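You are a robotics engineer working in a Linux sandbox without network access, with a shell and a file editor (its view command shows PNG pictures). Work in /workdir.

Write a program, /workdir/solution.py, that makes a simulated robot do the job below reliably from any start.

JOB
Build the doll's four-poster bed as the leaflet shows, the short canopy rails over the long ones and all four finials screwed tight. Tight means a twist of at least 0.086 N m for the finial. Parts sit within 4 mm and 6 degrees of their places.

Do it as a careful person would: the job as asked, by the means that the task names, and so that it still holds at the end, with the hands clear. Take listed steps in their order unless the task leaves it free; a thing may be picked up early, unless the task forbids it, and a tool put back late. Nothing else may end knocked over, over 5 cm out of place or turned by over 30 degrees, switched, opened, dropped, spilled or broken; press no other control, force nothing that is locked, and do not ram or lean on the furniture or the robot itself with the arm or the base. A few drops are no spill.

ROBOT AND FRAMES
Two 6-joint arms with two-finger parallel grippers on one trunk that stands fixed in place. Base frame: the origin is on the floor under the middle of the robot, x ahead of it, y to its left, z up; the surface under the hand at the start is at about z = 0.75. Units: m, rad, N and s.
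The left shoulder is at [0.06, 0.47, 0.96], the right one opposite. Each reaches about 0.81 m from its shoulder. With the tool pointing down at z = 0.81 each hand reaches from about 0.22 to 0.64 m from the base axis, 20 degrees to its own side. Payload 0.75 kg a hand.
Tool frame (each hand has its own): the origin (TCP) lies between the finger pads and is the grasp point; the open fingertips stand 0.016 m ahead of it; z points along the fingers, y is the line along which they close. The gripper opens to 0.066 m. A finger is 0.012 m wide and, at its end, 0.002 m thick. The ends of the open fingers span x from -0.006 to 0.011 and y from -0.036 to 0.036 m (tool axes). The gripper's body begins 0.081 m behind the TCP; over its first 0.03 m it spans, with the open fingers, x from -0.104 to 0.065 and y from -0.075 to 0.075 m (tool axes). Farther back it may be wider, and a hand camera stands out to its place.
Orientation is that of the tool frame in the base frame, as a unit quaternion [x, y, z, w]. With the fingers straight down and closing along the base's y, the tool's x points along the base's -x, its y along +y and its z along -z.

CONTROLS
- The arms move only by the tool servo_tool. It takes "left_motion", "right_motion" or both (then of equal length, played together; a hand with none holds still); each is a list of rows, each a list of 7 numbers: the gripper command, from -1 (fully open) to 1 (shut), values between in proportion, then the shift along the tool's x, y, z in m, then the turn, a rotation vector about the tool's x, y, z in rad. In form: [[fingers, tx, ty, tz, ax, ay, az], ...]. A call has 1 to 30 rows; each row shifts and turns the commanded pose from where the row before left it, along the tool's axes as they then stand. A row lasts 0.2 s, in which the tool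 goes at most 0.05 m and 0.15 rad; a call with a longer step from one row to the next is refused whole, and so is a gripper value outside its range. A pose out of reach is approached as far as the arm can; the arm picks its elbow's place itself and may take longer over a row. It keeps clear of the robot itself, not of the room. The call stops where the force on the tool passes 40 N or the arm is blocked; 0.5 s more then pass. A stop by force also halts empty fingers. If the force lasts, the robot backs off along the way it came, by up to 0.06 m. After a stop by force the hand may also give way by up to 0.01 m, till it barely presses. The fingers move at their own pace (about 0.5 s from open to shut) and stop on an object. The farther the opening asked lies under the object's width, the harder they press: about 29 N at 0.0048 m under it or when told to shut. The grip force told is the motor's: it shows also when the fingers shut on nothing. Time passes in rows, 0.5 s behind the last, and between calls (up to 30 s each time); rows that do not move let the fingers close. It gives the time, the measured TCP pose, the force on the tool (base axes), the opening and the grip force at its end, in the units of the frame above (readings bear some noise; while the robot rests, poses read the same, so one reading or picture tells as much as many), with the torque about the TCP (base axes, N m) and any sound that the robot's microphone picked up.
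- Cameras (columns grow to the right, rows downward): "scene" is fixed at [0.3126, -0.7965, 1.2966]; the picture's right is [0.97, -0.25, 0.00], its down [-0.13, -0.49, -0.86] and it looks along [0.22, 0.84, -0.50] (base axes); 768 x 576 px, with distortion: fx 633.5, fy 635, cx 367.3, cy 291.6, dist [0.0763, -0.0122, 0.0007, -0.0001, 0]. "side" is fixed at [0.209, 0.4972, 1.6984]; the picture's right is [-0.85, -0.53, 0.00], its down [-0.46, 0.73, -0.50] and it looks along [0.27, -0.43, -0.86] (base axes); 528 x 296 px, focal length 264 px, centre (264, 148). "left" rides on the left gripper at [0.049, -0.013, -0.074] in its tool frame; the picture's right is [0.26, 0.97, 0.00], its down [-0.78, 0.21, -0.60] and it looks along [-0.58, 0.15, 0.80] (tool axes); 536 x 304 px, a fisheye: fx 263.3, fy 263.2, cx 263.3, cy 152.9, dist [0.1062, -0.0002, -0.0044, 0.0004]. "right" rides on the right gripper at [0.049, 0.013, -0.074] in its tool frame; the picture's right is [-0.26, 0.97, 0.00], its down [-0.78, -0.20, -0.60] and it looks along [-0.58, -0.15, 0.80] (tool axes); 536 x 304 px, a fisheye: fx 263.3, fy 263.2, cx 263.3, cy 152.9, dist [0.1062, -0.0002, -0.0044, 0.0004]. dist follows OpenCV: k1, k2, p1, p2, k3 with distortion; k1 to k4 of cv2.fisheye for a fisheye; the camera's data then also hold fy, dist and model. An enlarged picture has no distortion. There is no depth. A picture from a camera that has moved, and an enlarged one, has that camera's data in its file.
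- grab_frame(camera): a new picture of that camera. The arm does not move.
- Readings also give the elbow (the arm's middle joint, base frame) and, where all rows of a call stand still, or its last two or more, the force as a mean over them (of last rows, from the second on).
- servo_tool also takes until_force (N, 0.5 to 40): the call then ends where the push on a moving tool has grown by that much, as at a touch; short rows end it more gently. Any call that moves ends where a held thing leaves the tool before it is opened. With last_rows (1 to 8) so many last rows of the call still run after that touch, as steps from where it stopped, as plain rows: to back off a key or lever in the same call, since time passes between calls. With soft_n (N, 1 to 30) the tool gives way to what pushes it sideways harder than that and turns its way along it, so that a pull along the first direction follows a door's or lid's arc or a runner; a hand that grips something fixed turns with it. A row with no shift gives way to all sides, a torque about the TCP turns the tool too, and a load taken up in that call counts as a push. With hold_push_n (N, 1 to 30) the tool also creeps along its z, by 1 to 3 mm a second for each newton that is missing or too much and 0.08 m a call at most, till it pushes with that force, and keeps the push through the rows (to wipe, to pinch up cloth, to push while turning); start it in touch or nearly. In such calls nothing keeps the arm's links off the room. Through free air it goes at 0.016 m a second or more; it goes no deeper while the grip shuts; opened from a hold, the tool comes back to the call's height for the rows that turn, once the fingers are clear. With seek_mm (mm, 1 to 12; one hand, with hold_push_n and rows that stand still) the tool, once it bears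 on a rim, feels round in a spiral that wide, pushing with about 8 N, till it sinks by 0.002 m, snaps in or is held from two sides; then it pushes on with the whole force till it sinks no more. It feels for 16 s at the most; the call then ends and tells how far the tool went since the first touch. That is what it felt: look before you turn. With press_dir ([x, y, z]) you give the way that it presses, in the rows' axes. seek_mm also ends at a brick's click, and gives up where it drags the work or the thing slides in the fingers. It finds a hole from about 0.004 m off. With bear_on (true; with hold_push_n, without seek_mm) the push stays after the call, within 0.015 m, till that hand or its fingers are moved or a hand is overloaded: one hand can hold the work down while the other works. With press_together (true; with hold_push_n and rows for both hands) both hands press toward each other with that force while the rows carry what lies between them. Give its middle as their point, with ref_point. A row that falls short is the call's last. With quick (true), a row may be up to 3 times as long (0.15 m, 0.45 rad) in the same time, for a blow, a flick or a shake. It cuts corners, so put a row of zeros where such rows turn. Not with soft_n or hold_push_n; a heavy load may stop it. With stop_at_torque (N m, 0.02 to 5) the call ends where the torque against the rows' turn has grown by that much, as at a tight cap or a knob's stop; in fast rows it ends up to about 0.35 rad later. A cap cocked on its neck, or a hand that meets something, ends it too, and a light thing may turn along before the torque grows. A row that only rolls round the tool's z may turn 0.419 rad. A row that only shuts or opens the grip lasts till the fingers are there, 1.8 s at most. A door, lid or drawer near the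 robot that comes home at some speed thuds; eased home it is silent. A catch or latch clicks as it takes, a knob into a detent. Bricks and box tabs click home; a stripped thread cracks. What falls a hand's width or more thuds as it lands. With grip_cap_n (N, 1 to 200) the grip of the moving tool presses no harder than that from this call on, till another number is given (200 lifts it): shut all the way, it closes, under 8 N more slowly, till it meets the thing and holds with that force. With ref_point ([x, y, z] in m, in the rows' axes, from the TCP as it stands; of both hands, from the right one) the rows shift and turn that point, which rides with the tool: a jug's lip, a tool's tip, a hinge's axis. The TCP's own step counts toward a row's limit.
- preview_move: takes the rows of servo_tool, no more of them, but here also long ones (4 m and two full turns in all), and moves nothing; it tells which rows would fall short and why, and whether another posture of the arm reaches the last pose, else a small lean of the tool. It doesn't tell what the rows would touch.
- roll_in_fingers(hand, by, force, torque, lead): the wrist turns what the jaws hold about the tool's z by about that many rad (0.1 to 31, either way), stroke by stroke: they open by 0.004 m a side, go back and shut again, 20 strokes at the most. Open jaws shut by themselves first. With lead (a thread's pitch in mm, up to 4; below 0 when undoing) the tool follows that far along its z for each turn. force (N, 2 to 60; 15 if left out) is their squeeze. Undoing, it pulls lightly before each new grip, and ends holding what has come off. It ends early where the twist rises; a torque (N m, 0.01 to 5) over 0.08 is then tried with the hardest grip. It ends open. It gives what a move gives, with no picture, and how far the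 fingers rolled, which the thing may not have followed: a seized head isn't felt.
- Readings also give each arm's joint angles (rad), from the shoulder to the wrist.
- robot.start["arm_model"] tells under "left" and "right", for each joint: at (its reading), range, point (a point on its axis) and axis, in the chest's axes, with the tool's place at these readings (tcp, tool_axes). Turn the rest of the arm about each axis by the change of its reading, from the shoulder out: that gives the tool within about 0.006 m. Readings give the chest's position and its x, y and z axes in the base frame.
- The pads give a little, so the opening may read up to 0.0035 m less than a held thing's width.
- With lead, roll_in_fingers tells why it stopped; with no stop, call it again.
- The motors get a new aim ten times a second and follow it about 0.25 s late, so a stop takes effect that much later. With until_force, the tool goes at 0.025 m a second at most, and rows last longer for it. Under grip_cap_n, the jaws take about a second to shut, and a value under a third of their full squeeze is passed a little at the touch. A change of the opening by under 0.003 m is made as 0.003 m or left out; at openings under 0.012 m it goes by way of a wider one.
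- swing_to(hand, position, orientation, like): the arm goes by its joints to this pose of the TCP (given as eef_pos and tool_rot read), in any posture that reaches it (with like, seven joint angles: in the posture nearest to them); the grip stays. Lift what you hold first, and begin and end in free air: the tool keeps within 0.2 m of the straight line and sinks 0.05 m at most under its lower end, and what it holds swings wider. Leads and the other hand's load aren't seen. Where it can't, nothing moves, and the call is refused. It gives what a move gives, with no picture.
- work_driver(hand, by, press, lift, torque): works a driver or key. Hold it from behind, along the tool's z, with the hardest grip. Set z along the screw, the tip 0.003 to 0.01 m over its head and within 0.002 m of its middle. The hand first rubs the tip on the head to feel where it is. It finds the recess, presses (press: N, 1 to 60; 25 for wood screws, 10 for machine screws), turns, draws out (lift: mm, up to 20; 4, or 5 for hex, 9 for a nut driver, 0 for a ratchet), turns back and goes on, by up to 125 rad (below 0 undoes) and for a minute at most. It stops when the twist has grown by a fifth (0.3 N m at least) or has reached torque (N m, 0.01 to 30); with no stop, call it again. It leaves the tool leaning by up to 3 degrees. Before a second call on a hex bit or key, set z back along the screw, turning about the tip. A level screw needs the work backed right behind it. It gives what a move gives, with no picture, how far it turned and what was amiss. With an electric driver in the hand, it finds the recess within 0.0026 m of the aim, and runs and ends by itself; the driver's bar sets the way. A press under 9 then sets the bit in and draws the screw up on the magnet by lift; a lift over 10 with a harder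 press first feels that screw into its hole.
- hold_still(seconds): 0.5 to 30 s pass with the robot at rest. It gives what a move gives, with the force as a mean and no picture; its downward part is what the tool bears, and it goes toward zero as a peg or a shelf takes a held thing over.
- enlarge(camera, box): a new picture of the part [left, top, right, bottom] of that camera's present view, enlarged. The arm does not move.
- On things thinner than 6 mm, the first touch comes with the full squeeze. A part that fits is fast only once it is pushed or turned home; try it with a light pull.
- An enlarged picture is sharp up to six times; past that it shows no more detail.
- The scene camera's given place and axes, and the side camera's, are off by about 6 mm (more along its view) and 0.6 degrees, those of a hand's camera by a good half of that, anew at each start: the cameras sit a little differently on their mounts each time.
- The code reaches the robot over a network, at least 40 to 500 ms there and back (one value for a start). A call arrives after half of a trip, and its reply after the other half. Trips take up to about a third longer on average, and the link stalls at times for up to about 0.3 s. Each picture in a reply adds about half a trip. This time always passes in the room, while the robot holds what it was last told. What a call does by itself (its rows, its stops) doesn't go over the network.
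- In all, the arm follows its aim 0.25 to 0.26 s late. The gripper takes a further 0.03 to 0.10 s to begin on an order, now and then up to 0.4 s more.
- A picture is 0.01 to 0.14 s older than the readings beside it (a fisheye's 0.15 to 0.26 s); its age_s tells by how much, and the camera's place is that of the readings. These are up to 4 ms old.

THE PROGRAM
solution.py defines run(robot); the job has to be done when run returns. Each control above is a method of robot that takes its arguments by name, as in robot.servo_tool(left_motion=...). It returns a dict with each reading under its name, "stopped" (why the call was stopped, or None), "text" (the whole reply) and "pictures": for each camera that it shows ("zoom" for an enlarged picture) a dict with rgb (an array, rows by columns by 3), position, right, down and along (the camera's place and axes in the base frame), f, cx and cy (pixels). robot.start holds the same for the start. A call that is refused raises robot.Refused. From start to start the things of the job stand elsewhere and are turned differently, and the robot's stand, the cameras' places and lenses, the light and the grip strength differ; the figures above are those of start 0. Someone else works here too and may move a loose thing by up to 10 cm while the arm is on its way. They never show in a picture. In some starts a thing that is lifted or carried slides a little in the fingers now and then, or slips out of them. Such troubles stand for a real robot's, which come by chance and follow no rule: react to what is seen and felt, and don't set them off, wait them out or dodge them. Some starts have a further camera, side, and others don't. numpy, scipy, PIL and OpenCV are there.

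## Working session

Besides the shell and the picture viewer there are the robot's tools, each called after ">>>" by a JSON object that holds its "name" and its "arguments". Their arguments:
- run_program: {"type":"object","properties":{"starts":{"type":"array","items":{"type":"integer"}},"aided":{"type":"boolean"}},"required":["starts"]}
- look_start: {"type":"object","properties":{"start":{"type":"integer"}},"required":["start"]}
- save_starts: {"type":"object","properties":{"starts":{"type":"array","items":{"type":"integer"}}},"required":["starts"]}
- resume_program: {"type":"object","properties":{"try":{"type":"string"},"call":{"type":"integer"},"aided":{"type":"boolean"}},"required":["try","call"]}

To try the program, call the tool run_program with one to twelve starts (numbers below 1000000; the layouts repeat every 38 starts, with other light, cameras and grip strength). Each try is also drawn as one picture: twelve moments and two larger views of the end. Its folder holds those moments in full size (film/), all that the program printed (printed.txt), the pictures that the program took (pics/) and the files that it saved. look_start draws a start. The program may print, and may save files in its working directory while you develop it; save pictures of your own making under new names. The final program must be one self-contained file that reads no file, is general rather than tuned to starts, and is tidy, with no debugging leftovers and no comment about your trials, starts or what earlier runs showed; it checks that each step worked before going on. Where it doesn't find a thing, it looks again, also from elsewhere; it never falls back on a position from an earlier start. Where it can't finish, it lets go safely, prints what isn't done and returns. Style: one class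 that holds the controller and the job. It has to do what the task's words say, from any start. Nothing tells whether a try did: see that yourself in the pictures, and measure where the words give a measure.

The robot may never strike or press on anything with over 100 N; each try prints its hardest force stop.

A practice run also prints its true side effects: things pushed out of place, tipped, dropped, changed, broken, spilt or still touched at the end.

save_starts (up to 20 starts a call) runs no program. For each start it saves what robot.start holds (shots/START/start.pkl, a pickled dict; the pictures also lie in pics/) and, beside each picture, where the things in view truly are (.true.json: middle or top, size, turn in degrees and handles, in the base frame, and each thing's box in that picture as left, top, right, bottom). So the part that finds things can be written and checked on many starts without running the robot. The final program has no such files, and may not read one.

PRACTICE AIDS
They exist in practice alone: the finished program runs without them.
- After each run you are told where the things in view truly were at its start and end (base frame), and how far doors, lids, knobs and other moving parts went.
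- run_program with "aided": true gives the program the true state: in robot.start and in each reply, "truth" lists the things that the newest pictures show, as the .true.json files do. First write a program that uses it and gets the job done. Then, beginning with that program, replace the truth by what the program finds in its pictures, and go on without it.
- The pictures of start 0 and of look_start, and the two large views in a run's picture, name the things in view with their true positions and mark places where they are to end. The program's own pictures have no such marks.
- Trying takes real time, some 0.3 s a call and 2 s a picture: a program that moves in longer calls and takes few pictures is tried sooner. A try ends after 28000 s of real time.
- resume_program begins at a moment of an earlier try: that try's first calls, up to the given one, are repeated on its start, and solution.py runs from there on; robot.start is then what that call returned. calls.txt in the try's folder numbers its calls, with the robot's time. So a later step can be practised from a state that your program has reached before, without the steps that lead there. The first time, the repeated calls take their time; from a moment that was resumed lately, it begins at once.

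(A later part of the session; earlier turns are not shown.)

```bash
cd /workdir && cat src/30_belief.py src/40_seeing.py
```

```text
class BedBuilder:
    """Controls both arms and builds the bed.

    All poses hang in one tree (arms, cameras, trays, parts) and share one covariance, so that each
    picture corrects the arms' own errors as well as the places of the things that it shows.
    """

    def __init__(self, robot):
        self.robot = robot
        self.random = np.random.default_rng(0)
        self.nodes, self.things, self.covariance = [], [], np.zeros((0, 0))
        self.arms = [self.add_arm('left', 1), self.add_arm('right', -1)]
        self.frame, *self.trays = [self.add_thing(sort, None, pose(), 0) for sort in [FRAME] + TRAYS]
        for tray in self.trays:
            for sort, place in tray.kind.contents:
                self.add_thing(sort, tray, place, (1, 1, 0.5, 10, 10, 10))
        self.finials = [self.add_thing(FINIAL, None, pose(), 0) for _ in CORNERS]
        self.keep_outs = [self.add_node(None, pose(), 0, kind=ROBOT_STAND),
                          self.add_node(self.trays[2], shift(-0.306, 0.062, 0), 0, kind=LEAFLET)]
        self.floor = TABLE + 0.22  # the arms stay above this till the kit is found
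        self.tight, self.surveyed, self.checked = [], False, False
        self.read(robot.start)

    # ------------------------------------------------------------ what is believed

    def add_node(self, parent, place, doubt, **more):
        """A pose in its parent's axes; doubts are given in mm and mrad."""
        number = len(self.nodes)
        node = Record(number=number, parent=parent, place=place, screws=np.eye(6),
                      states=slice(6 * number, 6 * number + 6), **more)
        self.covariance = block_diag(self.covariance, np.diag((np.ones(6) * doubt / 1000) ** 2))
        self.nodes.append(node)
        return node

    def add_arm(self, name, side):
        shoulder = SHOULDER * (1, side, 1)
        base = self.add_node(None, shift(*shoulder), (6, 6, 1.5, 7, 7, 1))
        joints = self.add_node(base, pose(), (18, 10, 8, 50, 30, 35))
        tool = self.add_node(joints, pose(), 0)
        camera = self.add_node(tool, CAMERA_MOUNTS[name], (3.5, 3, 5, 5, 5, 4))
        lens = {key: self.robot.start['pictures'][name][key] for key in ('f', 'cx', 'cy', 'dist')}
        lens['size'] = self.robot.start['pictures'][name]['rgb'].shape[1::-1]
        return Record(name=name, side=side, shoulder=shoulder, signs=np.array([-side, 1, 1, -side, 1, -side]),
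                      base=base, joints=joints, tool=tool, camera=camera, lens=lens,
                      offsets=np.zeros(6), q=np.zeros(6), aim=None, opening=WIDEST, grip=WIDEST, load=None)

    def add_thing(self, sort, parent, place, doubt):
        self.things.append(self.add_node(parent, place, doubt, kind=sort))
        return self.things[-1]

    def other(self, arm):
        return self.arms[arm is self.arms[0]]

    def where(self, node):
        return pose() if node is None else self.where(node.parent) @ node.place

    def family(self, thing):
        return [thing] + [other for other in self.things if other.parent is thing]

    def sensitivity(self, node):
        """How a node's pose in the base frame changes with all the states."""
        if node is None:
            return np.zeros((6, len(self.covariance)))
        rates = self.sensitivity(node.parent)
        rates[:, node.states] = adjoint(self.where(node)) @ node.screws
        return rates

    def relation(self, node, reference):
        """How a node's pose against another changes with all the states, in the node's own axes."""
        return adjoint(inv(self.where(node))) @ (self.sensitivity(node) - self.sensitivity(reference))

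    def attach(self, node, parent):
        change = np.eye(len(self.covariance))
        change[node.states] = self.relation(node, parent)
        self.covariance = change @ self.covariance @ change.T
        node.place, node.parent = inv(self.where(parent)) @ self.where(node), parent

    def looseness(self, node, doubt, about=None):
        """The covariance of a node that may have moved about a pose (else about its middle, in base axes)."""
        if about is None:
            about = shift(*apply(self.where(node), node.kind.model.middle))
        root = adjoint(inv(self.where(node)) @ about) * np.divide(doubt, 1000)
        return root @ root.T

    def loosen(self, node, doubt, about=None):
        self.covariance[node.states, node.states] += self.looseness(node, doubt, about)

    def reset(self, node, parent, place, doubt):
        node.parent, node.place = parent, place
        self.covariance[node.states] = self.covariance[:, node.states] = 0
        self.covariance[node.states, node.states] = np.diag((np.ones(6) * doubt / 1000) ** 2)

    def learn(self, rates, information, pull):
        """Takes in a measurement of one relation, given in information form."""
        shared = self.covariance @ rates.T
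        gain = shared @ np.linalg.inv(np.eye(6) + information @ rates @ shared)
        change = gain @ pull
        self.covariance -= gain @ information @ shared.T
        self.covariance = (self.covariance + self.covariance.T) / 2 + np.diag((0.06 * change) ** 2)
        for node in self.nodes:
            node.place = node.place @ nudge(change[node.states])
        for arm in self.arms:
            arm.offsets = arm.offsets + change[arm.joints.states]
            self.pose_joints(arm)

    def assume(self, node, reference, place, doubt, about=pose()):
        """Takes in that a node has a place against another, to within a doubt about a pose on the node."""
        information = np.diag((1000 / np.array(doubt)) ** 2)
        miss = twist(inv(self.where(node) @ about) @ self.where(reference) @ place @ about)
        self.learn(adjoint(inv(about)) @ self.relation(node, reference), information, information @ miss)

    def snapshot(self):
        return self.covariance.copy(), [node.place for node in self.nodes], [arm.offsets for arm in self.arms]

    def restore(self, snapshot):
        covariance, places, offsets = snapshot
        self.covariance = covariance.copy()
        for node, place in zip(self.nodes, places):
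            node.place = place
        for arm, arm.offsets in zip(self.arms, offsets):
            self.pose_joints(arm)

    @staticmethod
    def pose_joints(arm):
        arm.joints.place, arm.joints.screws = links(arm.q + arm.offsets)[-1], screws(arm.q + arm.offsets)

    def read(self, reply):
        """Takes in the readings of a reply; the tool's pose refines the coarser joint angles."""
        for arm in self.arms:
            q = np.delete(reply[f'{arm.name}_joint angles'], 2) * arm.signs
            tool = pose(Rotation.from_quat(reply[f'{arm.name}_tool_rot']).as_matrix(),
                        reply[f'{arm.name}_eef_pos'] - arm.shoulder)
            rates, miss = screws(q) / READING_NOISE[:, None], twist(inv(links(q)[-1]) @ tool) / READING_NOISE
            q += np.linalg.solve(rates.T @ rates + np.eye(6) / 0.0006 ** 2, rates.T @ miss)
            fresh = min(1, np.abs(q - arm.q).max() / 0.1)
            if fresh > 0.02:
                kept = np.sqrt(1 - fresh)
                self.covariance[arm.tool.states] *= kept
                self.covariance[:, arm.tool.states] *= kept
                self.covariance[arm.tool.states, arm.tool.states] += fresh * np.diag(np.repeat([0.2e-3, 1.3e-3], 3) ** 2)
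                arm.tool.place = nudge(kept * twist(arm.tool.place))
            arm.q, arm.opening = q, reply[f'{arm.name}_opening']
            if arm.aim is None:
                arm.aim = q + RESTING_LEAD
            self.pose_joints(arm)
        return reply

    # ------------------------------------------------------------ seeing

    def photograph(self, arm, points):
        """An enlarged picture from a hand's camera that takes in some points."""
        local = apply(inv(self.where(arm.camera)), points)
        rays = np.clip(local[:, :2] / np.maximum(local[:, 2:], 0.02), (-1.1, -1.3), (1.1, 0.8))
        middle = np.clip((rays.min(0) + rays.max(0)) / 2, (-0.7, -0.58), (0.7, 0.58))
        half = max(1.15 * np.abs(rays - middle).max(), 0.06 / max(np.median(local[:, 2]), 0.06), 0.18)
        ends = np.clip(fisheye(arm.lens, middle + [(-half, 0), (half, 0)]), 3, np.subtract(arm.lens['size'], 3))
        box = [int(v) for v in np.r_[ends.min(0) - 2, ends.max(0) + 3]]
        return self.develop(arm, self.robot.enlarge(camera=arm.name, box=box)['pictures']['zoom'])

    def develop(self, arm, picture):
        axes = Rotation.from_matrix(np.transpose([picture[key] for key in ('right', 'down', 'along')])).as_matrix()
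        mount = inv(links(arm.q)[-1]) @ pose(axes, picture['position'] - arm.shoulder)
        image = cv2.GaussianBlur(picture['rgb'].astype(np.float32), (0, 0), 0.7)
        view = Record(arm=arm, lens=inv(CAMERA_MOUNTS[arm.name]) @ mount, f=picture['f'], image=image,
                      centre=np.array([picture['cx'], picture['cy']]) - 0.5, size=np.array(image.shape[1::-1]),
                      tones=cv2.transform(np.log(image + 12), TONE_AXES), slopes={})
        balls = np.vstack([self.balls(each, each.q, each.opening) for each in self.arms])
        view.arm_depth = ball_depths(view, moved(inv(self.eye(view)), balls))
        return view

    def eye(self, view):
        return self.where(view.arm.camera) @ view.lens

    def cast(self, origin, rays, things):
        """How far along each ray a thing is first hit, its material and its number."""
        depth, material, owner = np.full(len(rays), np.inf), np.zeros(len(rays), int), np.full(len(rays), -1)
        for thing in things:
            back = inv(self.where(thing))
            hit, stuff = trace(thing.kind.model, apply(back, origin), rays @ back[:3, :3].T)
            nearer = hit < depth
            depth[nearer], material[nearer], owner[nearer] = hit[nearer], stuff[nearer], thing.number
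        return depth, material, owner

    def marks(self, view, group, spacing, alone=False):
        """Where the edges of some things should show, and how they flow as the first of them moves."""
        eye, root, found = self.eye(view), self.where(group[0]), []
        for thing in group:
            T = inv(eye) @ self.where(thing)
            points, tangents, lines = outline(thing.kind.model, inv(T)[:3, 3])
            found.append((apply(T, points), tangents @ T[:3, :3].T, lines + 1000 * thing.number))
        point, tangent, line = map(np.concatenate, zip(*found))
        pixel = project(view, point)
        marks = Record(point=point, pixel=pixel, line=line, tangent=unit(project(view, point + 1e-4 * tangent) - pixel))
        keep = np.zeros(len(line), bool)
        cell = np.clip(pixel // spacing, -400, 400).astype(int)
        keep[np.unique(line * 10 ** 6 + cell @ (1000, 1), return_index=True)[1]] = True
        if not alone:
            at = np.clip(pixel, 0, view.size - 4).astype(int) // 4
            keep &= (point[:, 2] > 0.02) & ((pixel > 4) & (pixel < view.size - 5)).all(1)
            keep &= view.arm_depth[at[:, 1], at[:, 0]] > np.linalg.norm(point, axis=1)
        marks = subset(marks, keep)
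        marks.normal, depth = marks.tangent[:, ::-1] * (-1, 1), marks.point[:, 2]
        marks.scale = view.f / depth
        aside = marks.normal * (1.5 + 0.4 * MM * marks.scale)[:, None]
        rays = sight_rays(view, np.r_[marks.pixel, marks.pixel - aside, marks.pixel + aside]) @ eye[:3, :3].T
        hit, material, owner = (a.reshape(3, -1) for a in self.cast(eye[:3, 3], rays, group if alone else self.things))
        own = owner == marks.line // 1000
        marks.contrast, marks.outward = TONES[material[2]] - TONES[material[1]], own[1] * 1.0 - own[2]
        T = inv(eye) @ root
        shifts = np.dstack([np.tile(np.eye(2), (len(depth), 1, 1)), -marks.point[:, :2] / depth[:, None]])
        shifts = shifts * marks.scale[:, None, None] @ T[:3, :3]
        marks.flow = np.dstack([shifts, np.cross(apply(inv(T), marks.point)[:, None], shifts)])
        return subset(marks, (hit[0] > depth - 2 * MM) & (own | (hit > depth - 4 * MM)).all(0))

    def match(self, view, thing, doubt, whole=False):
        """Fits a thing's shape to a picture, within a doubt; nothing is believed yet."""
        home, fit = thing.place, None
        marks = self.marks(view, self.family(thing), 9)
        if len(marks.pixel) >= 8:
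            step = coarse_step(view, thinned(marks, 160), doubt, self.random)
            if np.abs(marks.flow @ step).mean() > 8:
                thing.place = home @ nudge(step)
                marks = self.marks(view, self.family(thing), 9)
                if len(marks.pixel) >= 8:
                    step = twist(nudge(step) @ nudge(coarse_step(view, thinned(marks, 160), doubt / 9, self.random)))
            for slack in (2.5, 1.5):
                thing.place = home @ nudge(step)
                marks = self.marks(view, self.family(thing) if whole else [thing], 5)
                fit = fine_step(view, marks, doubt, step, slack) if len(marks.pixel) >= 12 else None
                step = fit.step if fit else step
        thing.place = home
        return fit

    def observe(self, view, thing):
        """Corrects the beliefs by how a thing shows in a picture, if it fits well enough; gives the fit."""
        rates = self.relation(thing, view.arm.camera)
        fit = self.match(view, thing, rates @ self.covariance @ rates.T)
        if fit and fit.quality > CREDIBLE:
            self.learn(rates, fit.information, fit.pull)
        return fit

    def agreement(self, views, things, least=12):
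        """How well some pictures bear out the believed poses of some things, from 0 to 1; None if out of sight."""
        doubt = self.looseness(things[0], (0.1, 0.1, 0.1, 1, 1, 1))
        fits = [fine_step(view, marks, doubt, np.zeros(6), 1)
                for view in views if len((marks := self.marks(view, things, 5)).pixel) >= least]
        return np.average([fit.quality for fit in fits], weights=[len(fit.matched) for fit in fits]) if fits else None

    def track(self, views, thing, stray):
        """Fits a thing in pictures of one moment; stray is how far it may have got unnoticed. Gives the agreement."""
        before, outcomes = self.snapshot(), []
        for share, first in [(0, 0)] + list(itertools.product((0.06, 1), range(len(views)))):
            self.restore(before)
            self.covariance[thing.states, thing.states] += share * stray
            fits = [fit for view in views[first:] + views[:first] if (fit := self.observe(view, thing))]
            quality, surprise = self.agreement(views, [thing]), max([fit.surprise for fit in fits], default=0)
            if quality is None and not share:
                return None
            merit = (quality or 0) - 0.05 * np.sqrt(share) - 0.002 * surprise ** 2
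            outcomes.append((merit, quality or 0, self.snapshot()))
            if merit > 0.76 + 0.04 * bool(share) and surprise < 3.3:
                break
        merit, quality, after = max(outcomes, key=lambda outcome: outcome[0])
        if merit < SURE:
            merit, quality, after = outcomes[0]
        self.restore(after if quality > CREDIBLE else before)
        return quality

    def corners(self, thing):
        return apply(self.where(thing), list(itertools.product(*thing.kind.model.bounds.T)))

    def ground(self, points, things):
        """The height of the table, or of the things on it, under some points."""
        above = np.r_[points[:, :2].mean(0), TABLE + 20]
        depth = self.cast(above, np.c_[points[:, :2], np.full(len(points), TABLE)] - above, things)[0]
        return TABLE + 20 * (1 - np.minimum(depth, 1))

    def candidates(self, view, thing, middle, extent, count):
        """The poses at rest, within an area of the table, where a picture looks most like a thing."""
        sort, group, eye, home = thing.kind, self.family(thing), self.eye(view), (thing.parent, thing.place)
        radius = np.linalg.norm(np.ptp(sort.model.bounds, axis=0)) / 2
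        scale = view.f / np.linalg.norm(eye[:3, 3] - (*middle, TABLE))
        level = int(np.clip(np.round(np.log2(scale * np.clip(radius / 30, 2.5 * MM, 6 * MM))), 0, 4))
        pitch = 1.4 * 2 ** level / scale
        spots = np.mgrid[-extent[0]:extent[0]:pitch, -extent[1]:extent[1]:pitch].reshape(2, -1).T + middle
        supports = [other for other in self.things if other not in group and len(sort.grips) and not self.holder(other)]
        spots = np.c_[spots, self.ground(spots, supports)]
        seen = project(view, apply(inv(eye), spots))
        spots, found = spots[((seen > 0) & (seen < view.size)).all(1)], []
        if not len(spots):
            return []
        centre = spots.mean(0)
        moves = ((spots - centre) @ eye[:3, :3]).astype(np.float32)
        if supports:
            blank(view, level, self.marks(view, supports, 2 ** level).pixel)
        for rest in sort.rests:
            full = 2 * np.pi / (len(sort.alike) if rest[2, 2] > 0.99 else 1)
            for yaw in -np.arange(0, full, min(0.5, 2.5 * pitch / radius)):
                thing.parent, thing.place = None, shift(*centre) @ turn(EZ, yaw) @ rest
                marks = thinned(self.marks(view, group, 4, alone=True), int(np.clip(radius / MM, 30, 90)))
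                score = evidence(view, marks, project(view, marks.point.astype(np.float32) + moves[:, None]), level)
                for _ in range(count):
                    k = score.argmax()
                    found.append((score[k], shift(*spots[k]) @ turn(EZ, yaw) @ rest))
                    score[np.linalg.norm(spots - spots[k], axis=1) < 0.018] = -1
        (thing.parent, thing.place), view.slopes, best = home, {}, []
        for _, place in sorted(found, key=lambda entry: -entry[0]):
            if len(best) < count and all(np.abs(apply(place - T, sort.model.corners)).max() > 0.007 + 0.15 * radius for T in best):
                best.append(place)
        return best

    def glints(self, view):
        """Places on the table where a picture shows brass of a finial's size that belongs to no known thing."""
        tone, eye = cv2.GaussianBlur(view.tones[..., 1], (0, 0), 1.2), self.eye(view)
        brass = (tone > np.median(tone[::4, ::4][view.arm_depth > 1]) + 0.2).astype(np.uint8)
        for patch in cv2.findContours(brass, cv2.RETR_EXTERNAL, cv2.CHAIN_APPROX_SIMPLE)[0]:
            cv2.fillConvexPoly(brass, cv2.convexHull(patch), 1)
        thickness = cv2.distanceTransform(brass, cv2.DIST_L2, 5)
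        known = [apply(self.where(thing), thing.kind.model.bounds[1] * EZ - 0.012 * EZ)
                 for thing in self.things if thing.kind is POST or thing.kind is FINIAL]
        spots = []
        for _ in range(20):
            _, radius, _, pixel = cv2.minMaxLoc(thickness)
            cv2.circle(thickness, pixel, int(1.7 * radius), 0, -1)
            ray = unit(eye[:3, :3] @ sight_rays(view, np.array([pixel]))[0])
            away = (TABLE + 0.016 - eye[2, 3]) / min(ray[2], -0.01)
            if (away < 0.75 and 0.0045 < radius * away * (ray @ eye[:3, 2]) / view.f < 0.02
                    and self.cast(eye[:3, 3], ray[None], self.keep_outs)[0] > away
                    and np.linalg.norm(np.cross(known + spots - eye[:3, 3], ray), axis=1).min() > 0.015):
                spots.append(eye[:3, 3] + away * ray)
        return spots

    def holder(self, thing):
        return next((arm for arm in self.arms if arm.load is thing), None)

    def viewpoints(self, arm, target, distances, rises, clear=0.025):
        """Joint angles, in free air, from which the hand's camera sees a point over its fingertips."""
        count = 2500
        aims = (shift(*target) @ turn(EZ, self.random.uniform(-np.pi, np.pi, count))
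                @ turn(EY, np.pi / 2 + np.radians(self.random.uniform(*rises, count)))
                @ turn(EZ, self.random.uniform(-np.pi, np.pi, count)))
        aims[:, :3, 3] -= aims[:, :3, 2] * self.random.uniform(*distances, (count, 1))
        q = self.reach(arm, aims @ turn(EX, -0.42) @ inv(arm.camera.place))
        chosen = np.flatnonzero(self.within_range(q) & (q[:, 4] > 0.35))[:250]
        chosen = chosen[self.clearance(arm, q[chosen], WIDEST) > clear]
        return q[chosen], aims[chosen, :3, 3]
```

```bash
cd /workdir && cat src/50_moving.py src/60_survey.py
```

```text
    # ------------------------------------------------------------ moving

    def reach(self, arm, tools):
        """The joint readings at which the tool truly has some poses."""
        return joint_angles(inv(self.where(arm.base)) @ tools @ inv(arm.tool.place)) - arm.offsets

    @staticmethod
    def within_range(q):
        folded = q[..., 2] + 0.5 * q[..., 4] * np.cos(q[..., 3]) > 3.05
        return ((q > JOINT_RANGE[0]) & (q < JOINT_RANGE[1])).all(-1) & ~folded & (outreach(q) > 0.12)

    def tool_at(self, arm, q):
        return self.where(arm.base) @ links(q + arm.offsets)[-1] @ arm.tool.place

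    def balls(self, arm, q, opening):
        """Balls that fill an arm and its hand at some joint angles."""
        base, poses = self.where(arm.base), links(q + arm.offsets)
        return np.concatenate([moved(base @ poses[-1], hand_balls(arm.side, opening))]
                              + [moved(base @ poses[k], balls) for k, balls in ARM_BALLS.items()], -2)

    def room(self, balls, skip=()):
        """The least gap between each set of balls and the table with all that is on it."""
        points, radii = balls.reshape(-1, 4)[:, :3], 1.1 * balls.reshape(-1, 4)[:, 3]
        gaps, reach = np.minimum(points[:, 2] - self.floor - radii, 0.03), radii + 0.03
        low, high = (points.T - reach).copy(), (points.T + reach).copy()
        for thing in self.things + self.keep_outs:
            if thing not in skip:
                corners = self.corners(thing)
                near = np.flatnonzero(((low < corners.max(0)[:, None]) & (high > corners.min(0)[:, None])).all(0))
                away = distance(thing.kind.model, apply(inv(self.where(thing)), points[near]), reach[near])
                gaps[near] = np.minimum(gaps[near], away - radii[near])
        return gaps.reshape(balls.shape[:-1]).min(-1)

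    def clearance(self, arm, q, opening):
        """The least gap round an arm and its load, the other arm included, at many joint angles."""
        other, balls = self.other(arm), self.balls(arm, q, opening)
        if arm.load:
            balls = np.concatenate([balls, moved(self.tool_at(arm, q) @ arm.load.place, arm.load.kind.model.balls)], -2)
        return np.minimum(self.room(balls, [arm.load]), gap_between(balls, self.balls(other, other.q, other.opening)))

    def command(self, arm, aims, grip=None, **options):
        """Sends an arm's command through some joint angles, in rows that are short enough."""
        arm.grip, path = arm.grip if grip is None else grip, [arm.aim]
        for aim in aims:
            step = screws(aim) @ (aim - path[-1])
            pieces = int(max(np.linalg.norm(step[:3]) / 0.046, np.linalg.norm(step[3:]) / 0.138)) + 1
            path.extend(np.linspace(path[-1], aim, pieces + 1)[1:])
        tools = links(np.array(path))[-1]
        rows = [[float(1 - 2 * arm.grip / WIDEST), *twist(step).tolist()] for step in inv(tools[:-1]) @ tools[1:]]
        for first in range(0, len(rows), 30):
            reply = self.read(self.robot.servo_tool(**{f'{arm.name}_motion': rows[first:first + 30]}, **options))
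            if reply['stopped'] or 'out of reach' in reply['text']:
                arm.aim = arm.q + RESTING_LEAD
                raise RuntimeError(f'the {arm.name} arm fell short: {reply["stopped"] or "out of reach"}')
        arm.aim = path[-1]
        return reply

    def drive(self, arm, path, grip=None, free=True, wait=0, rest=1, **options):
        """Takes the joints through a path, with the command leading them by their load and friction."""
        lead, anchor, aims = np.clip(arm.aim - arm.q, *dead_band(arm.q)), arm.q, [arm.aim] * wait
        for q in path:
            moves = np.abs(q - anchor) > (0.0004, 0.0008, 0.0008, 0.002, 0.002, 0.002)
            lead = np.where(moves, np.where(q < anchor, *dead_band(q)), lead)
            anchor = np.where(moves, q, anchor)
            aims.append(anchor + lead)
        reply = self.command(arm, aims + aims[-1:] * rest, grip, **options)
        if free:
            arm.aim = arm.aim + 0.3 * (arm.q - anchor)
        return reply

    def ease(self, arm):
        """Takes the push off whatever an arm bears on."""
        self.command(arm, [arm.q + dead_band(arm.q).mean(0)])

    def glide(self, arm, tool, pace=0.012, **options):
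        """Moves the tool straight to a pose."""
        start = self.where(arm.tool)
        step = twist(inv(start) @ tool)
        count = int(max(np.linalg.norm(step[:3]), 0.2 * np.linalg.norm(step[3:])) / pace) + 1
        tools = np.array([start @ nudge(step * part) for part in np.linspace(0, 1, count + 1)[1:]])
        path = np.unwrap([arm.q, *self.reach(arm, tools)], axis=0)[1:]
        return self.drive(arm, np.clip(path, *JOINT_RANGE + [[-0.08], [0.04]]), **options)

    @staticmethod
    def between(stops, pace):
        """Joint angles along straight legs through some stops."""
        path = [stops[0]]
        for a, b in zip(stops, stops[1:]):
            steps = np.array([screws(q) @ (b - a) for q in np.linspace(a, b, 4)])
            length = max(np.linalg.norm(steps[:, :3], axis=1).max(), 0.33 * np.linalg.norm(steps[:, 3:], axis=1).max(),
                         0.15 * np.abs(b - a).max())
            path.extend(np.linspace(a, b, int(length / pace) + 2)[1:])

    def route(self, arm, goal, opening):
        """Stops on a clear way to some joint angles, or None; ways grow from both ends till two of them join."""
        ends = np.array([arm.q, goal])
        end_gaps, tools = self.clearance(arm, ends, opening), self.tool_at(arm, ends)

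        def is_clear(a, b):
            for path in (self.between([a, b], pace) for pace in (0.06, 0.012)):
                away = np.linalg.norm((self.tool_at(arm, path)[:, None] - tools) * (0.2, 0.2, 0.2, 1), axis=(2, 3))
                wanted = np.minimum(0.022 * care, (end_gaps + 0.15 * care ** 2 * away).min(1) - 0.003)
                if outreach(path).min() < min(0.1, outreach(arm.q) - MM) or (self.clearance(arm, path, opening) < wanted).any():
                    return False
            return True

        def onward(q, size):
            tool = self.tool_at(arm, q)
            back = unit((arm.shoulder - tool[:3, 3]) * (1, 1, 0))
            move = self.random.uniform(0, 1, 3) @ [EZ, 0.7 * back, -0.7 * tool[:3, 2]] + self.random.normal(0, 0.3, 3)
            swing = (self.random.choice([*ends, self.resting(arm)]) - q) * self.random.random(6) ** 2
            return np.clip(self.reach(arm, shift(*move * size) @ tool) + 3 * size * swing, *EASY_RANGE)

        trees = [[arm.q]], [[goal]]
        for attempt in range(500):
            care, side = 1 - attempt / 900, attempt % 2
            way = trees[side][int(len(trees[side]) * self.random.random() ** 2)]
            if attempt:
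                way = way + [onward(way[-1], self.random.uniform(0.03, min(0.1 + 0.01 * attempt, 0.3)))]
                if not is_clear(*way[-2:]):
                    continue
                trees[side].append(way)
            others = trees[1 - side]
            for other in [min(others, key=lambda other: np.abs(other[-1] - way[-1]).sum())] + others[1:][-2:]:
                if is_clear(way[-1], other[-1]):
                    stops = other + way[::-1] if side else way + other[::-1]
                    for k in range(len(stops) - 2, 0, -1):
                        if is_clear(stops[k - 1], stops[k + 1]):
                            del stops[k]
                    return stops
        return None

    def travel(self, arm, goal, grip=None):
        """Takes an arm through free air to some joint angles; the other arm, if empty, makes way where it must."""
        opening, other = max(arm.opening, grip or 0), self.other(arm)
        blocked = gap_between(self.balls(arm, goal, opening), self.balls(other, other.q, other.opening)) < 0.02
        stops = None if blocked and not other.load else self.route(arm, goal, opening)
        if stops is None and not other.load:
            way_out = self.route(other, self.resting(other), other.opening)
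            if way_out:
                self.follow(other, way_out)
            stops = self.route(arm, goal, opening)
        if stops is None:
            raise RuntimeError(f'the {arm.name} arm finds no clear way')
        self.follow(arm, stops, grip)

    def follow(self, arm, stops, grip=None):
        path = self.between(stops, 0.01)
        slow = np.flatnonzero(self.clearance(arm, path, arm.opening) < 0.028)
        rows = np.unique(np.r_[np.arange(0, len(path), 4), slow - slow % 2, len(path) - 2, len(path) - 1])
        self.drive(arm, path[rows[1:]], grip)

    def rest(self, arms=None):
        for arm in arms or self.arms:
            if np.abs(arm.q - self.resting(arm)).max() > 0.05:
                self.travel(arm, self.resting(arm))

    @staticmethod
    def resting(arm):
        return np.array([-0.2 * arm.side, -0.5, 1.6, 0, 1.3, 0])

    # ------------------------------------------------------------ finding the kit

    def look_from(self, arm, points, distances, rises, unlike=()):
        """Takes a hand where it sees some points well, and gives its picture."""
        q, eyes = self.viewpoints(arm, (points.min(0) + points.max(0)) / 2, distances, rises)
        if not len(q):
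            return None
        other = self.other(arm)
        in_the_way = self.balls(other, other.q, other.opening)
        sights = np.pad(np.linspace(eyes, points.mean(0), 12, axis=1), ((0, 0), (0, 0), (0, 1)))
        cost = 0.15 * np.abs(q - arm.q).max(1) - 10 * np.minimum(gap_between(sights, in_the_way), 0.1)
        if len(unlike):
            cost -= np.linalg.norm((q[:, None] - unlike) * (2, 1, 1, 1, 1, 0.6), axis=2).min(1)
        self.travel(arm, q[cost.argmin()], WIDEST)
        return self.photograph(arm, points)

    def free_arm(self, point):
        """The empty arm that is best placed for a point."""
        return max(self.arms, key=lambda arm: (arm.load is None, arm.side * point[1]))

    def confirm(self, thing):
        """Takes a close look at a thing, if need be from further sides; tells whether it is where it is believed."""
        points = self.corners(thing)
        arm = self.free_arm(points.mean(0))
        tried = [arm.q]
        for _ in range(3):
            view = self.look_from(arm, points, np.add((0.16, 0.3), 0.4 * np.ptp(points, axis=0).max()), (35, 80), tried)
            tried.append(arm.q)
            for other in [self.frame, *self.trays] if view else ():
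                if other is not thing:
                    self.observe(view, other)
            if view and (self.track([view], thing, self.stray(thing)) or 0) > SURE:
                balls = moved(self.where(thing), thing.kind.model.balls * (1, 1, 1, 0))
                middle = apply(self.where(thing), thing.kind.model.middle)
                return self.room(np.r_[balls, [[*middle, 0]]], self.family(thing) + self.keep_outs) > -3 * MM
        return False

    def find(self, arm, thing, middle, extent):
        """Looks for a thing in an area of the table, from several sides if need be."""
        area = np.array([(*(middle + np.multiply(extent, (x, y))), TABLE) for x in (-1, 1) for y in (-1, 1)])
        margin = 0.3 * np.ptp(thing.kind.model.bounds, axis=0).max()
        area[:, :2] += np.sign(area[:, :2] - middle) * margin
        tried, last = [], thing.place
        for _ in range(4):
            view = self.look_from(arm, area, np.array([0.36, 0.48]) * min(1, 0.4 + 5 * max(extent)), (50, 75), tried)
            tried.append(arm.q)
            fits = []
            for place in self.candidates(view, thing, middle, extent, 5) if view else ():
                self.put(thing, place)
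                rates = self.relation(thing, arm.camera)
                fit = self.match(view, thing, self.narrowed(view, thing, rates @ self.covariance @ rates.T), True)
                if fit and fit.quality > 0.45:
                    fits.append((fit.quality, place, fit))
            if fits:
                _, place, fit = max(fits, key=lambda entry: entry[0])
                self.put(thing, place)
                self.learn(self.relation(thing, arm.camera), fit.information, fit.pull)
                self.loosen(thing, (1, 1, 0, 0, 0, 5))
                if not self.surveyed or self.confirm(thing):
                    return True
            self.reset(thing, None, last, 0)
        return False

    def lose(self, thing):
        """Takes a thing out of what is believed to be on the table; it is kept on the floor below its last place."""
        self.reset(thing, None, shift(*self.where(thing)[:2, 3], 0), 0)

    def is_lost(self, thing):
        return self.where(thing)[2, 3] < TABLE / 2

    def find_finials(self, arm, middle):
        """Looks round a place on the table for the finials whose places are not known."""
        area, tried = np.array([(*middle + (x, y), TABLE) for x in (-0.2, 0.2) for y in (-0.2, 0.2)]), []
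        for _ in range(4):
            lost = list(filter(self.is_lost, self.finials))
            view = lost and self.look_from(arm, area, (0.32, 0.46), (55, 85), tried)
            tried.append(arm.q)
            for spot in self.glints(view) if view else ():
                if lost and self.find(self.free_arm(spot), lost[0], spot[:2], (0.012, 0.012)):
                    lost.pop(0)

    def search(self, thing):
        """Looks for a lost thing round its last place, and then all over the kit."""
        for middle in [self.where(other)[:2, 3] for other in [thing, *self.trays[::-1], self.frame]]:
            if thing.kind is FINIAL:
                self.find_finials(self.free_arm(middle), middle)
            else:
                self.find(self.free_arm(middle), thing, middle, (0.14, 0.14))
            if not self.is_lost(thing):
                return
        raise RuntimeError(f'a {thing.kind.name} is not to be seen')

    def put(self, thing, place):
        """Believes a thing to rest at about a place."""
        self.reset(thing, None, place, 0)
        self.loosen(thing, (60, 60, 5, 60, 60, 150) if len(thing.kind.grips) else (60, 60, 0.1, 0.3, 0.3, 150))

    def narrowed(self, view, thing, doubt):
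        """The doubt about a thing that is known to show within some pixels of where it is believed to."""
        flow = self.marks(view, self.family(thing), 12, alone=True).flow.reshape(-1, 6)
        return np.linalg.inv(np.linalg.inv(doubt) + flow.T @ flow / len(flow) / 6 ** 2)

    def survey(self):
        """Finds the frame and the trays, and gauges each arm's errors on them."""
        self.rest()
        if not any(self.find(arm, self.frame, np.array([0.52, 0]), (0.15, 0.22)) for arm in self.arms):
            raise RuntimeError('the bed frame is not to be seen')
        for arm in self.arms:
            self.gauge(arm, [self.frame], 4)
            self.rest()
        for tray, beside in zip(self.trays, ((-0.18, 0), (-0.05, 0.3), (-0.05, -0.3))):
            middle = self.where(self.frame)[:2, 3] + beside
            if not self.find(self.free_arm(middle), tray, middle, (0.14, 0.14)):
                raise RuntimeError(f'the {tray.kind.name} is not to be seen')
        self.floor = TABLE
        for arm, tray in zip(self.arms, self.trays[1:]):
            self.gauge(arm, [tray], 3)
            self.gauge(arm, [self.frame, self.trays[0]], 3)
            self.rest()
        for finial in self.finials:
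            finial.place = self.where(self.trays[2]) @ shift(0, -0.08, -TABLE)
        self.surveyed = True

    def gauge(self, arm, things, count):
        """Looks at some things from very different postures."""
        postures = [arm.q]
        for _ in range(count):
            points = np.vstack([self.corners(member) for thing in things for member in self.family(thing)])
            view = self.look_from(arm, points, (0.26, 0.42), (35, 80), postures)
            postures.append(arm.q)
            for thing in self.things if view else ():
                self.observe(view, thing)
```

```bash
cd /workdir && cat src/70_planning.py src/75_handling.py src/76_fitting.py
```

```text
    # ------------------------------------------------------------ choosing grips

    def awkwardness(self, q):
        """The cost of a posture: stretched, with a straight wrist or near a joint's end."""
        cost = (4 * np.maximum(0, 0.7 - q[..., 2]) + 4 * np.maximum(0, 0.5 - q[..., 4])
                + 8 * np.maximum(0, q - JOINT_RANGE[1] + 0.15).sum(-1) + 8 * np.maximum(0, JOINT_RANGE[0] + 0.15 - q).sum(-1)
                + 0.06 * (q[..., 3] ** 2 + q[..., 5] ** 2))
        return np.where(self.within_range(q), cost, np.inf)

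    def grip_costs(self, arm, part, tools, widths, margin=0.001):
        """What it costs to take a part up, or set it down, with each of many poses of the tool."""
        q = self.reach(arm, np.array([tools, tools @ BACK, shift(0, 0, part.kind.entry + HOVER) @ tools]))
        cost = self.awkwardness(q).max(0) + np.where(np.ptp(q, axis=0).max(-1) < 0.8, 0, np.inf)
        cost[tools[..., 2, 3] - 0.1 * tools[..., 2, 2] < TABLE + 0.04] = np.inf
        usable = np.isfinite(cost)
        if usable.any():
            _, first, same = np.unique(q[0][usable].round(3), axis=0, return_index=True, return_inverse=True)
            opening = np.broadcast_to(widths, cost.shape)[usable][first] + PLAY
            gap = self.room(self.balls(arm, q[:2, usable][:, first], opening), [part]).min(0)[same.ravel()]
            cost[usable] += np.maximum(0, 0.006 - gap) / 0.002 + np.select(
                [gap > margin, gap > margin - 0.004], [0, CRAMPED * (1 + (margin - gap) / 0.002)], np.inf)
        return cost

    def meeting(self, part, giver, given, taken):
        """The cheapest way to hand a part over in the air: its cost, both grips' numbers and the part's pose."""
        taker = self.other(giver)
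        costs = given.costs[:, None] + taken.costs
        costs[np.linalg.norm(given.grips[:, None, :3, 3] - taken.grips[:, :3, 3], axis=2) < 0.024] = np.inf
        pairs = []
        for a, b in zip(*np.unravel_index(np.argsort(costs, None)[:min(np.isfinite(costs).sum(), 6000)], costs.shape)):
            gap = gap_between(moved(given.grips[a], hand_balls(giver.side, given.widths[a] + PLAY)),
                              moved(taken.grips[b], hand_balls(taker.side, taken.widths[b] + 2 * PLAY)))
            if gap > 0.006:
                pairs.append((a, b, costs[a, b] + max(0, 0.014 - gap) / 0.005))
                if len(pairs) == 60:
                    break
        if not pairs:
            return None
        a, b, costs = map(np.array, zip(*pairs))
        places = np.tile(pose(), (700, 1, 1))
        places[:, :3, :3] = Rotation.random(len(places), self.random).as_matrix()
        places[:, :3, 3] = self.random.uniform((0.3, -0.08, 0.95), (0.52, 0.08, 1.18), (len(places), 3))
        places = places @ shift(*-part.kind.model.middle)
        sides = ((giver, places[:, None] @ given.grips[a]), (taker, places[:, None] @ taken.grips[b]))
        costs = costs + sum(self.awkwardness(self.reach(arm, tools)) for arm, tools in sides)
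        for i, k in zip(*np.unravel_index(np.argsort(costs, None)[:min(np.isfinite(costs).sum(), 200)], costs.shape)):
            q = np.array([self.reach(arm, tools[i, k] @ np.array([pose(), BACK, BACK @ BACK])) for arm, tools in sides])
            first, second = self.balls(giver, q[0], 0.03), self.balls(taker, q[1], 0.03)
            everything = np.r_[np.vstack(first), np.vstack(second), moved(places[i], part.kind.model.balls)]
            if (self.within_range(q).all() and np.ptp(q, axis=1).max() < 0.8 and self.room(everything, [part]) > 0.028
                    and min(gap_between(first[1:], second[0]).min(), gap_between(second[1:], first[0]).min()) > 0.01):
                return Record(cost=costs[i, k] + 3, given=a[k], taken=b[k], place=places[i], taker=taker)
        return None

    def free_places(self, part, roughness):
        """Poses in which a part could rest on a free spot of a tray."""
        sort, count = part.kind, 400
        spots = np.vstack([apply(self.where(tray), self.random.uniform(*tray.kind.model.bounds, (count, 3)))
                           for tray in self.trays])
        places = turn(EZ, self.random.uniform(0, 2 * np.pi, len(spots))) @ self.random.choice(sort.rests, len(spots))
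        places[:, :2, 3] += spots[:, :2]
        under = apply(places, self.random.uniform(*sort.model.bounds + [[-0.012], [0.012]], (40, 3)))
        heights = self.ground(under.reshape(-1, 3), [thing for thing in self.things if thing is not part])
        heights = heights.reshape(len(spots), -1)
        places[:, 2, 3] += heights.max(1)
        return places[(np.ptp(heights, axis=1) < roughness) & (heights.max(1) > TABLE + 4 * MM)]

    def relay(self, part, giver, given, wanted):
        """The cheapest way to stand a finial on a tray, from where a hand can take it with a wanted grip."""
        places = self.free_places(part, MM)
        places = places[places[:, 2, 2] > 0.99]
        onward = np.full(len(places), np.inf)
        for arm, taken in zip(self.arms, wanted):
            k = np.flatnonzero(np.isfinite(taken.costs) & (taken.grips[:, 1, 1] > 0.99))
            costs = taken.costs[k] + self.grip_costs(arm, part, places[:, None] @ taken.grips[k], taken.widths[k], 0.0015)
            onward = np.minimum(onward, costs.min(1, initial=np.inf))
        places, onward = places[np.argsort(onward)[:40], None] @ part.kind.alike, np.sort(onward)[:40]
        a = np.argsort(given.costs)[:8]
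        costs = self.grip_costs(giver, part, places[:, :, None] @ given.grips[a], given.widths[a], 0)
        costs += onward[:, None, None] + given.costs[a]
        i, j, k = np.unravel_index(costs.argmin(), costs.shape)
        return Record(cost=costs[i, j, k] + 5, given=a[k], place=places[i, j], taker=None)

    def aside(self, part, giver, given):
        """The cheapest way to lay a part down, as low as may be, on a free spot."""
        places, a = self.free_places(part, MM if part.kind is FINIAL else 0.017)[:, None], given.costs.argmin()
        places = (places @ part.kind.alike).reshape(-1, 4, 4)
        costs = self.grip_costs(giver, part, places @ given.grips[a], given.widths[a], 0)
        costs += given.costs[a] + 100 * (apply(places, [part.kind.model.middle])[:, 0, 2] - TABLE)
        return Record(cost=costs.min() + 12, given=a, place=places[costs.argmin()], taker=None) if len(costs) else None

    def wanted_grips(self, part, seats):
        """For each arm, what it costs to get a part into one of some seats from each grip, or by way of the other arm."""
        sort = part.kind
        tools = (self.where(self.frame) @ seats)[:, None] @ sort.grips
        direct = [sort.costs + self.grip_costs(arm, part, tools, sort.widths, 0.002).min(0) for arm in self.arms]
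        wanted = []
        for own, others in zip(direct, direct[::-1]):
            apart = np.linalg.norm((sort.grips - sort.grips[others.argmin()])[:, :3, 3], axis=1) > 0.04
            costs = np.minimum(own, np.where(apart, sort.costs + others.min() + 8, np.inf))
            wanted.append(Record(grips=sort.grips, widths=sort.widths, costs=costs))
        return wanted

    def plan(self, part, seats):
        """The cheapest way to get a part into one of some seats: which arm takes it how, and how it is passed on."""
        sort, holder, wanted, plans = part.kind, self.holder(part), self.wanted_grips(part, seats), []
        for arm, own, others in zip(self.arms, wanted, wanted[::-1]):
            if holder is arm:
                given = self.present_grip(arm)
                costs = self.grip_costs(arm, part, self.where(self.frame) @ seats @ given.grips, arm.opening, -MM)
                ways = [Record(cost=costs.min() - 3, seat=seats[costs.argmin()])]
            elif holder is None:
                costs = self.grip_costs(arm, part, self.where(part) @ sort.grips, sort.widths)
                given = Record(grips=sort.grips, widths=sort.widths, costs=costs + 0.4 * sort.costs)
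                ways = [Record(cost=(costs + own.costs).min(), given=(costs + own.costs).argmin())]
            else:
                continue
            if given.costs.min() + min(own.costs.min(), others.costs.min()) + 3 < min(way.cost for way in plans + ways):
                ways += [self.relay(part, arm, given, wanted) if sort is FINIAL else self.meeting(part, arm, given, others)]
            if sort is FINIAL and given.costs.min() + CRAMPED < min(way.cost for way in plans + ways):
                ways += [self.aside(part, arm, given)]
            plans += [Record(part=part, arm=arm, **vars(way)) for way in ways if way]
        return min(plans, key=lambda plan: plan.cost)

    @staticmethod
    def present_grip(arm):
        return Record(grips=inv(arm.load.place)[None], widths=np.array([arm.opening + 2 * MM]), costs=np.zeros(1))

    # ------------------------------------------------------------ handling parts

    def stray(self, thing):
        """How far a thing may have got unnoticed: in the fingers, in its seat or on the table."""
        arm = self.holder(thing)
        if arm:
            return self.looseness(thing, (5, 0.7, 5, 40, 150, 40), self.where(arm.tool))
        if thing.parent is self.frame:
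            sways = thing.place[2, 3] > STUD[2]
            return self.looseness(thing, (6, 6, 0.7, 15, 7, 30) if sways else (0.5, 0.5, 0.5, 40, 40, 20), self.where(thing))
        return self.looseness(thing, (8, 8, 1, 25, 25, 120) if len(thing.kind.grips) else (8, 8, 0, 0, 0, 50))

    def inspect(self, arms, points, things, radius=0.05):
        """Takes pictures round some points and fits some things in them; gives the pictures."""
        views = []
        for arm, point in itertools.product(arms, np.reshape(points, (-1, 3))):
            x, y, z = apply(inv(self.where(arm.camera)), point)
            if abs(x) < z and -1.2 * z < y < 0.6 * z:
                views.append(self.photograph(arm, point + radius * np.r_[np.eye(3), -np.eye(3)]))
        for thing in things:
            self.track(views, thing, self.stray(thing))
        return views

    def belied(self, views, things):
        """Whether some pictures speak clearly against the believed poses of some things."""
        return (quality := self.agreement(views, things, 40)) is not None and quality < 0.45

    def set_fingers(self, arm, opening):
        self.command(arm, [arm.aim] * 2, min(opening, WIDEST), grip_cap_n=UNCAPPED)

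    def clasp(self, arm, part, width):
        """Shuts the fingers on a part, which comes to lie squarely between them."""
        self.set_fingers(arm, 0)
        if not -0.005 < arm.opening - width < 0.004:
            raise RuntimeError(f'the fingers did not get hold of the {part.kind.name}')

    def release(self, arm):
        """Opens the fingers and draws them back."""
        self.ease(arm)
        self.set_fingers(arm, arm.opening + PLAY + 2 * MM)
        self.glide(arm, self.where(arm.tool) @ BACK)

    def take_over(self, arm, part, grip):
        self.attach(part, arm.tool)
        arm.load = part
        self.loosen(part, (1, 1, 1, 30, 30, 30), self.where(arm.tool))
        self.assume(part, arm.tool, inv(grip), (99, 0.4, 99, 25, 999, 25), grip)

    def let_go(self, arm, parent):
        part, arm.load = arm.load, None
        self.attach(part, parent)
        self.loosen(part, (1, 1, 1, 15, 15, 15))
        self.release(arm)

    def close_in(self, arm, part, grip, width):
        """Brings the open fingers round a part from just behind it, less far open where it is cramped."""
        gap = self.room(self.balls(arm, self.reach(arm, self.where(part) @ grip), width + PLAY), [part])
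        play = np.clip(PLAY + 2 * (gap - MM), PLAY / 2, PLAY)
        self.glide(arm, self.where(part) @ grip @ shift(0, 0, -0.03), grip=width + play, rest=0)
        for _ in range(3):
            self.glide(arm, self.where(part) @ grip, pace=0.008)
            if np.linalg.norm((inv(self.where(arm.tool)) @ self.where(part) @ grip)[:3, 3]) < 1.5 * MM:
                break
        self.clasp(arm, part, width)

    def pick(self, arm, part, number):
        grip, width, expected = part.kind.grips[number], part.kind.widths[number], self.where(part)
        start = self.reach(arm, expected @ grip @ BACK)
        self.travel(arm, start, WIDEST if self.clearance(arm, start, WIDEST) > 0.006 else width + PLAY)
        self.loosen(part, (1, 1, 0.3, 3, 3, 10))
        if self.belied(self.inspect([arm], (expected @ grip)[:3, 3], [part]), [part]):
            raise RuntimeError(f'the {part.kind.name} is not where it was')
        self.close_in(arm, part, grip, width)
        self.take_over(arm, part, grip)
        self.glide(arm, shift(0, 0, part.kind.entry + HOVER + 0.008) @ self.where(arm.tool), pace=0.006)
        self.inspect([arm], self.where(arm.tool)[:3, 3], [part])

    def hand_over(self, giver, taker, part, number, place):
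        grip, width = part.kind.grips[number], part.kind.widths[number]
        self.travel(giver, self.reach(giver, place @ inv(part.place)))
        start = self.reach(taker, self.where(part) @ grip @ BACK)
        self.travel(taker, start, WIDEST if self.clearance(taker, start, WIDEST) > 0.008 else width + 2 * PLAY)
        if self.belied(self.inspect([taker], (self.where(part) @ grip)[:3, 3], [part]), [part]):
            raise RuntimeError(f'the {part.kind.name} has slid in the fingers')
        self.close_in(taker, part, grip, width)
        giver.load = None
        self.take_over(taker, part, grip)
        self.release(giver)
        self.inspect([giver, taker], apply(self.where(part), part.kind.model.middle), [part], 0.07)
        self.glide(giver, self.where(giver.tool) @ BACK, pace=0.025, rest=0)

    def set_down(self, arm, place):
        part = arm.load
        self.travel(arm, self.reach(arm, shift(0, 0, HOVER) @ place @ inv(part.place)))
        self.inspect([arm], self.where(arm.tool)[:3, 3], [*self.trays, part])
        self.glide(arm, shift(0, 0, -MM) @ place @ inv(part.place), pace=0.004, free=False)
        self.let_go(arm, None)

    def put_aside(self, arm):
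        """Lays what a hand holds down on a free spot."""
        for _ in range(5):
            way = self.aside(arm.load, arm, self.present_grip(arm))
            if way and np.isfinite(way.cost):
                return self.set_down(arm, way.place)
        raise RuntimeError(f'there is no room to put the {arm.load.kind.name} down')

    def fetch(self, parts, seats):
        """Gets one of some parts into a hand so that it can go into a seat; gives the arm and that seat."""
        for _ in range(8):
            parts = list(filter(self.holder, parts)) or parts
            plan = min((self.plan(part, seats) for part in parts), key=lambda plan: plan.cost)
            if not np.isfinite(plan.cost):
                continue
            if not plan.arm.load:
                self.pick(plan.arm, plan.part, plan.given)
            elif hasattr(plan, 'seat'):
                return plan.arm, plan.seat
            elif plan.taker:
                self.hand_over(plan.arm, plan.taker, plan.part, plan.taken, plan.place)
            else:
                self.set_down(plan.arm, plan.place)
        raise RuntimeError(f'no grip brings the {parts[0].kind.name} to its place')

    # ------------------------------------------------------------ fitting parts

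    def supports(self, sort, seat):
        """What takes each end of a part in a seat: the frame, or the post that stands there."""
        posts = [thing for thing in self.family(self.frame) if thing.kind is POST and seat[2, 3] > STUD[2]]
        return [min(posts, key=lambda post: np.linalg.norm(post.place[:2, 3] - end[:2]), default=self.frame)
                for end in apply(seat, sort.ends)]

    def lean(self, sort, seat):
        """How far the studs for a part's ends stand to the side of their places."""
        return np.array([(apply(support.place, STUD) - end) * (1, 1, 0) * (support.kind is POST)
                         for support, end in zip(self.supports(sort, seat), apply(seat, sort.ends))])

    def offset(self, part, seat):
        """Where a part's ends are against what takes them, in the frame's axes."""
        ends = apply(inv(self.where(self.frame)) @ self.where(part), part.kind.ends)
        return ends - apply(seat, part.kind.ends) - self.lean(part.kind, seat)

    def over(self, part, seat, height, aside=0):
        """The pose of the tool that holds a part at a height over its seat, its ends so far aside."""
        moves, levers = self.lean(part.kind, seat) + aside, part.kind.ends @ seat[:3, :3].T
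        yaw = np.cross(levers, moves)[:, 2].sum() / ((levers ** 2).sum() + 1e-9)
        return self.where(self.frame) @ shift(*moves.mean(0) + height * EZ) @ seat @ turn(EZ, yaw) @ inv(part.place)

    def doubt_of_ends(self, part, seat):
        rates = [self.where(part)[:3, :3] @ adjoint(shift(*-end))[:3] @ self.relation(part, support)
                 for end, support in zip(part.kind.ends, self.supports(part.kind, seat))]
        return np.mean([r @ self.covariance @ r.T for r in rates], 0)

    def watch(self, arm, points, doubt):
        """Takes a hand where its camera best clears up a doubt (3 by 3) about the level position of some points."""
        q, eyes = self.viewpoints(arm, points.mean(0), (0.16, 0.4), (12, 65))
        other = self.other(arm)
        in_the_way, cost = self.balls(other, other.q, other.opening), 0.03 * np.abs(q - arm.q).max(1)
        screens = [thing for thing in self.things + self.keep_outs if thing is not other.load]
        for point in points:
            sight, away = unit(eyes - point), np.linalg.norm(eyes - point, axis=1)
            line = np.pad(np.linspace(point, eyes, 25, axis=1), ((0, 0), (0, 0), (0, 1)))[:, 3:]
            hidden = (gap_between(line, in_the_way) < 0.008) | (self.cast(point, eyes - point, screens)[0] < 1)
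            hidden |= gap_between(moved(inv(self.tool_at(arm, q)), line), hand_balls(arm.side, WIDEST)[:2 * len(FINGER)]) < 0.006
            gained = (np.eye(3) - sight[:, :, None] * sight[:, None]) / (0.6 * MM * away[:, None, None]) ** 2
            left = np.linalg.inv(np.linalg.inv(doubt) + gained)
            cost += np.sqrt(left[:, 0, 0] + left[:, 1, 1]) / MM + hidden
        if len(q):
            self.travel(arm, q[cost.argmin()], WIDEST)

    def sight(self, arms, part):
        """Looks at a part's ends and at the bed round them."""
        ends = apply(self.where(part), part.kind.ends)
        bed = [thing for thing in self.family(self.frame) if thing is self.frame
               or thing is not part and distance(thing.kind.model, apply(inv(self.where(thing)), ends)).min() < 0.03]
        views = self.inspect(arms, ends, bed + [part])
        for things in bed, [part]:
            if self.belied(views, things):
                raise RuntimeError(f'the {things[0].kind.name} is not where it should be')

    def jostled(self, part, seat):
        """Allows for what a touch between a part and its seat may have moved."""
        self.loosen(self.frame, (0.2, 0.2, 0, 0, 0, 1))
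        for thing in [part] + [support for support in self.supports(part.kind, seat) if support.kind is POST]:
            self.covariance[thing.states, thing.states] += 0.001 * self.stray(thing)

    def line_up(self, arm, seat, wanted):
        """Gauges a held part against its seat, from further sides till it is as sure as wanted; gives its offset."""
        part = arm.load
        for look in range(3):
            self.sight([self.other(arm), arm], part)
            doubt = self.doubt_of_ends(part, seat)
            if look == 2 or np.trace(doubt) < wanted ** 2:
                return self.offset(part, seat)
            ends = apply(self.where(part), part.kind.ends)
            ends[:, 2] = (self.where(self.frame) @ seat)[2, 3] + part.kind.entry + 0.006
            self.watch(self.other(arm), ends, doubt)

    def lower(self, arm, seat, height, aside=0):
        """Lowers a held part toward a height over its seat; gives where its ends have got to."""
        self.glide(arm, self.over(arm.load, seat, height, aside), pace=0.002, free=False)
        self.jostled(arm.load, seat)
        return self.line_up(arm, seat, 0.9 * MM)

    def insert(self, arm, seat):
        """Lowers a held part into its seat; where it lands on the rim, it is lifted and lowered again."""
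        part, entry, drift = arm.load, arm.load.kind.entry, 0
        self.travel(arm, self.reach(arm, self.over(part, seat, entry + HOVER)))
        self.jostled(part, seat)
        for attempt in range(20):
            if attempt % 5 == 0:
                self.line_up(arm, seat, 0.4 * MM / (1 + attempt))
            self.glide(arm, self.over(part, seat, entry + 0.005), pace=0.003)
            offset = self.lower(arm, seat, entry - 0.005, -drift)
            for height in (-0.003, -0.006, -0.01) if offset[:, 2].max() < entry - 0.0016 else ():
                if self.lower(arm, seat, height)[:, 2].max() < 0.0012:
                    return
            drift = 0.8 * drift + 0.35 * np.clip(offset, -0.004, 0.004) * (1, 1, 0)
            self.glide(arm, self.over(part, seat, entry + 0.012), pace=0.004)
        raise RuntimeError(f'the {part.kind.name} does not go into its place')
```

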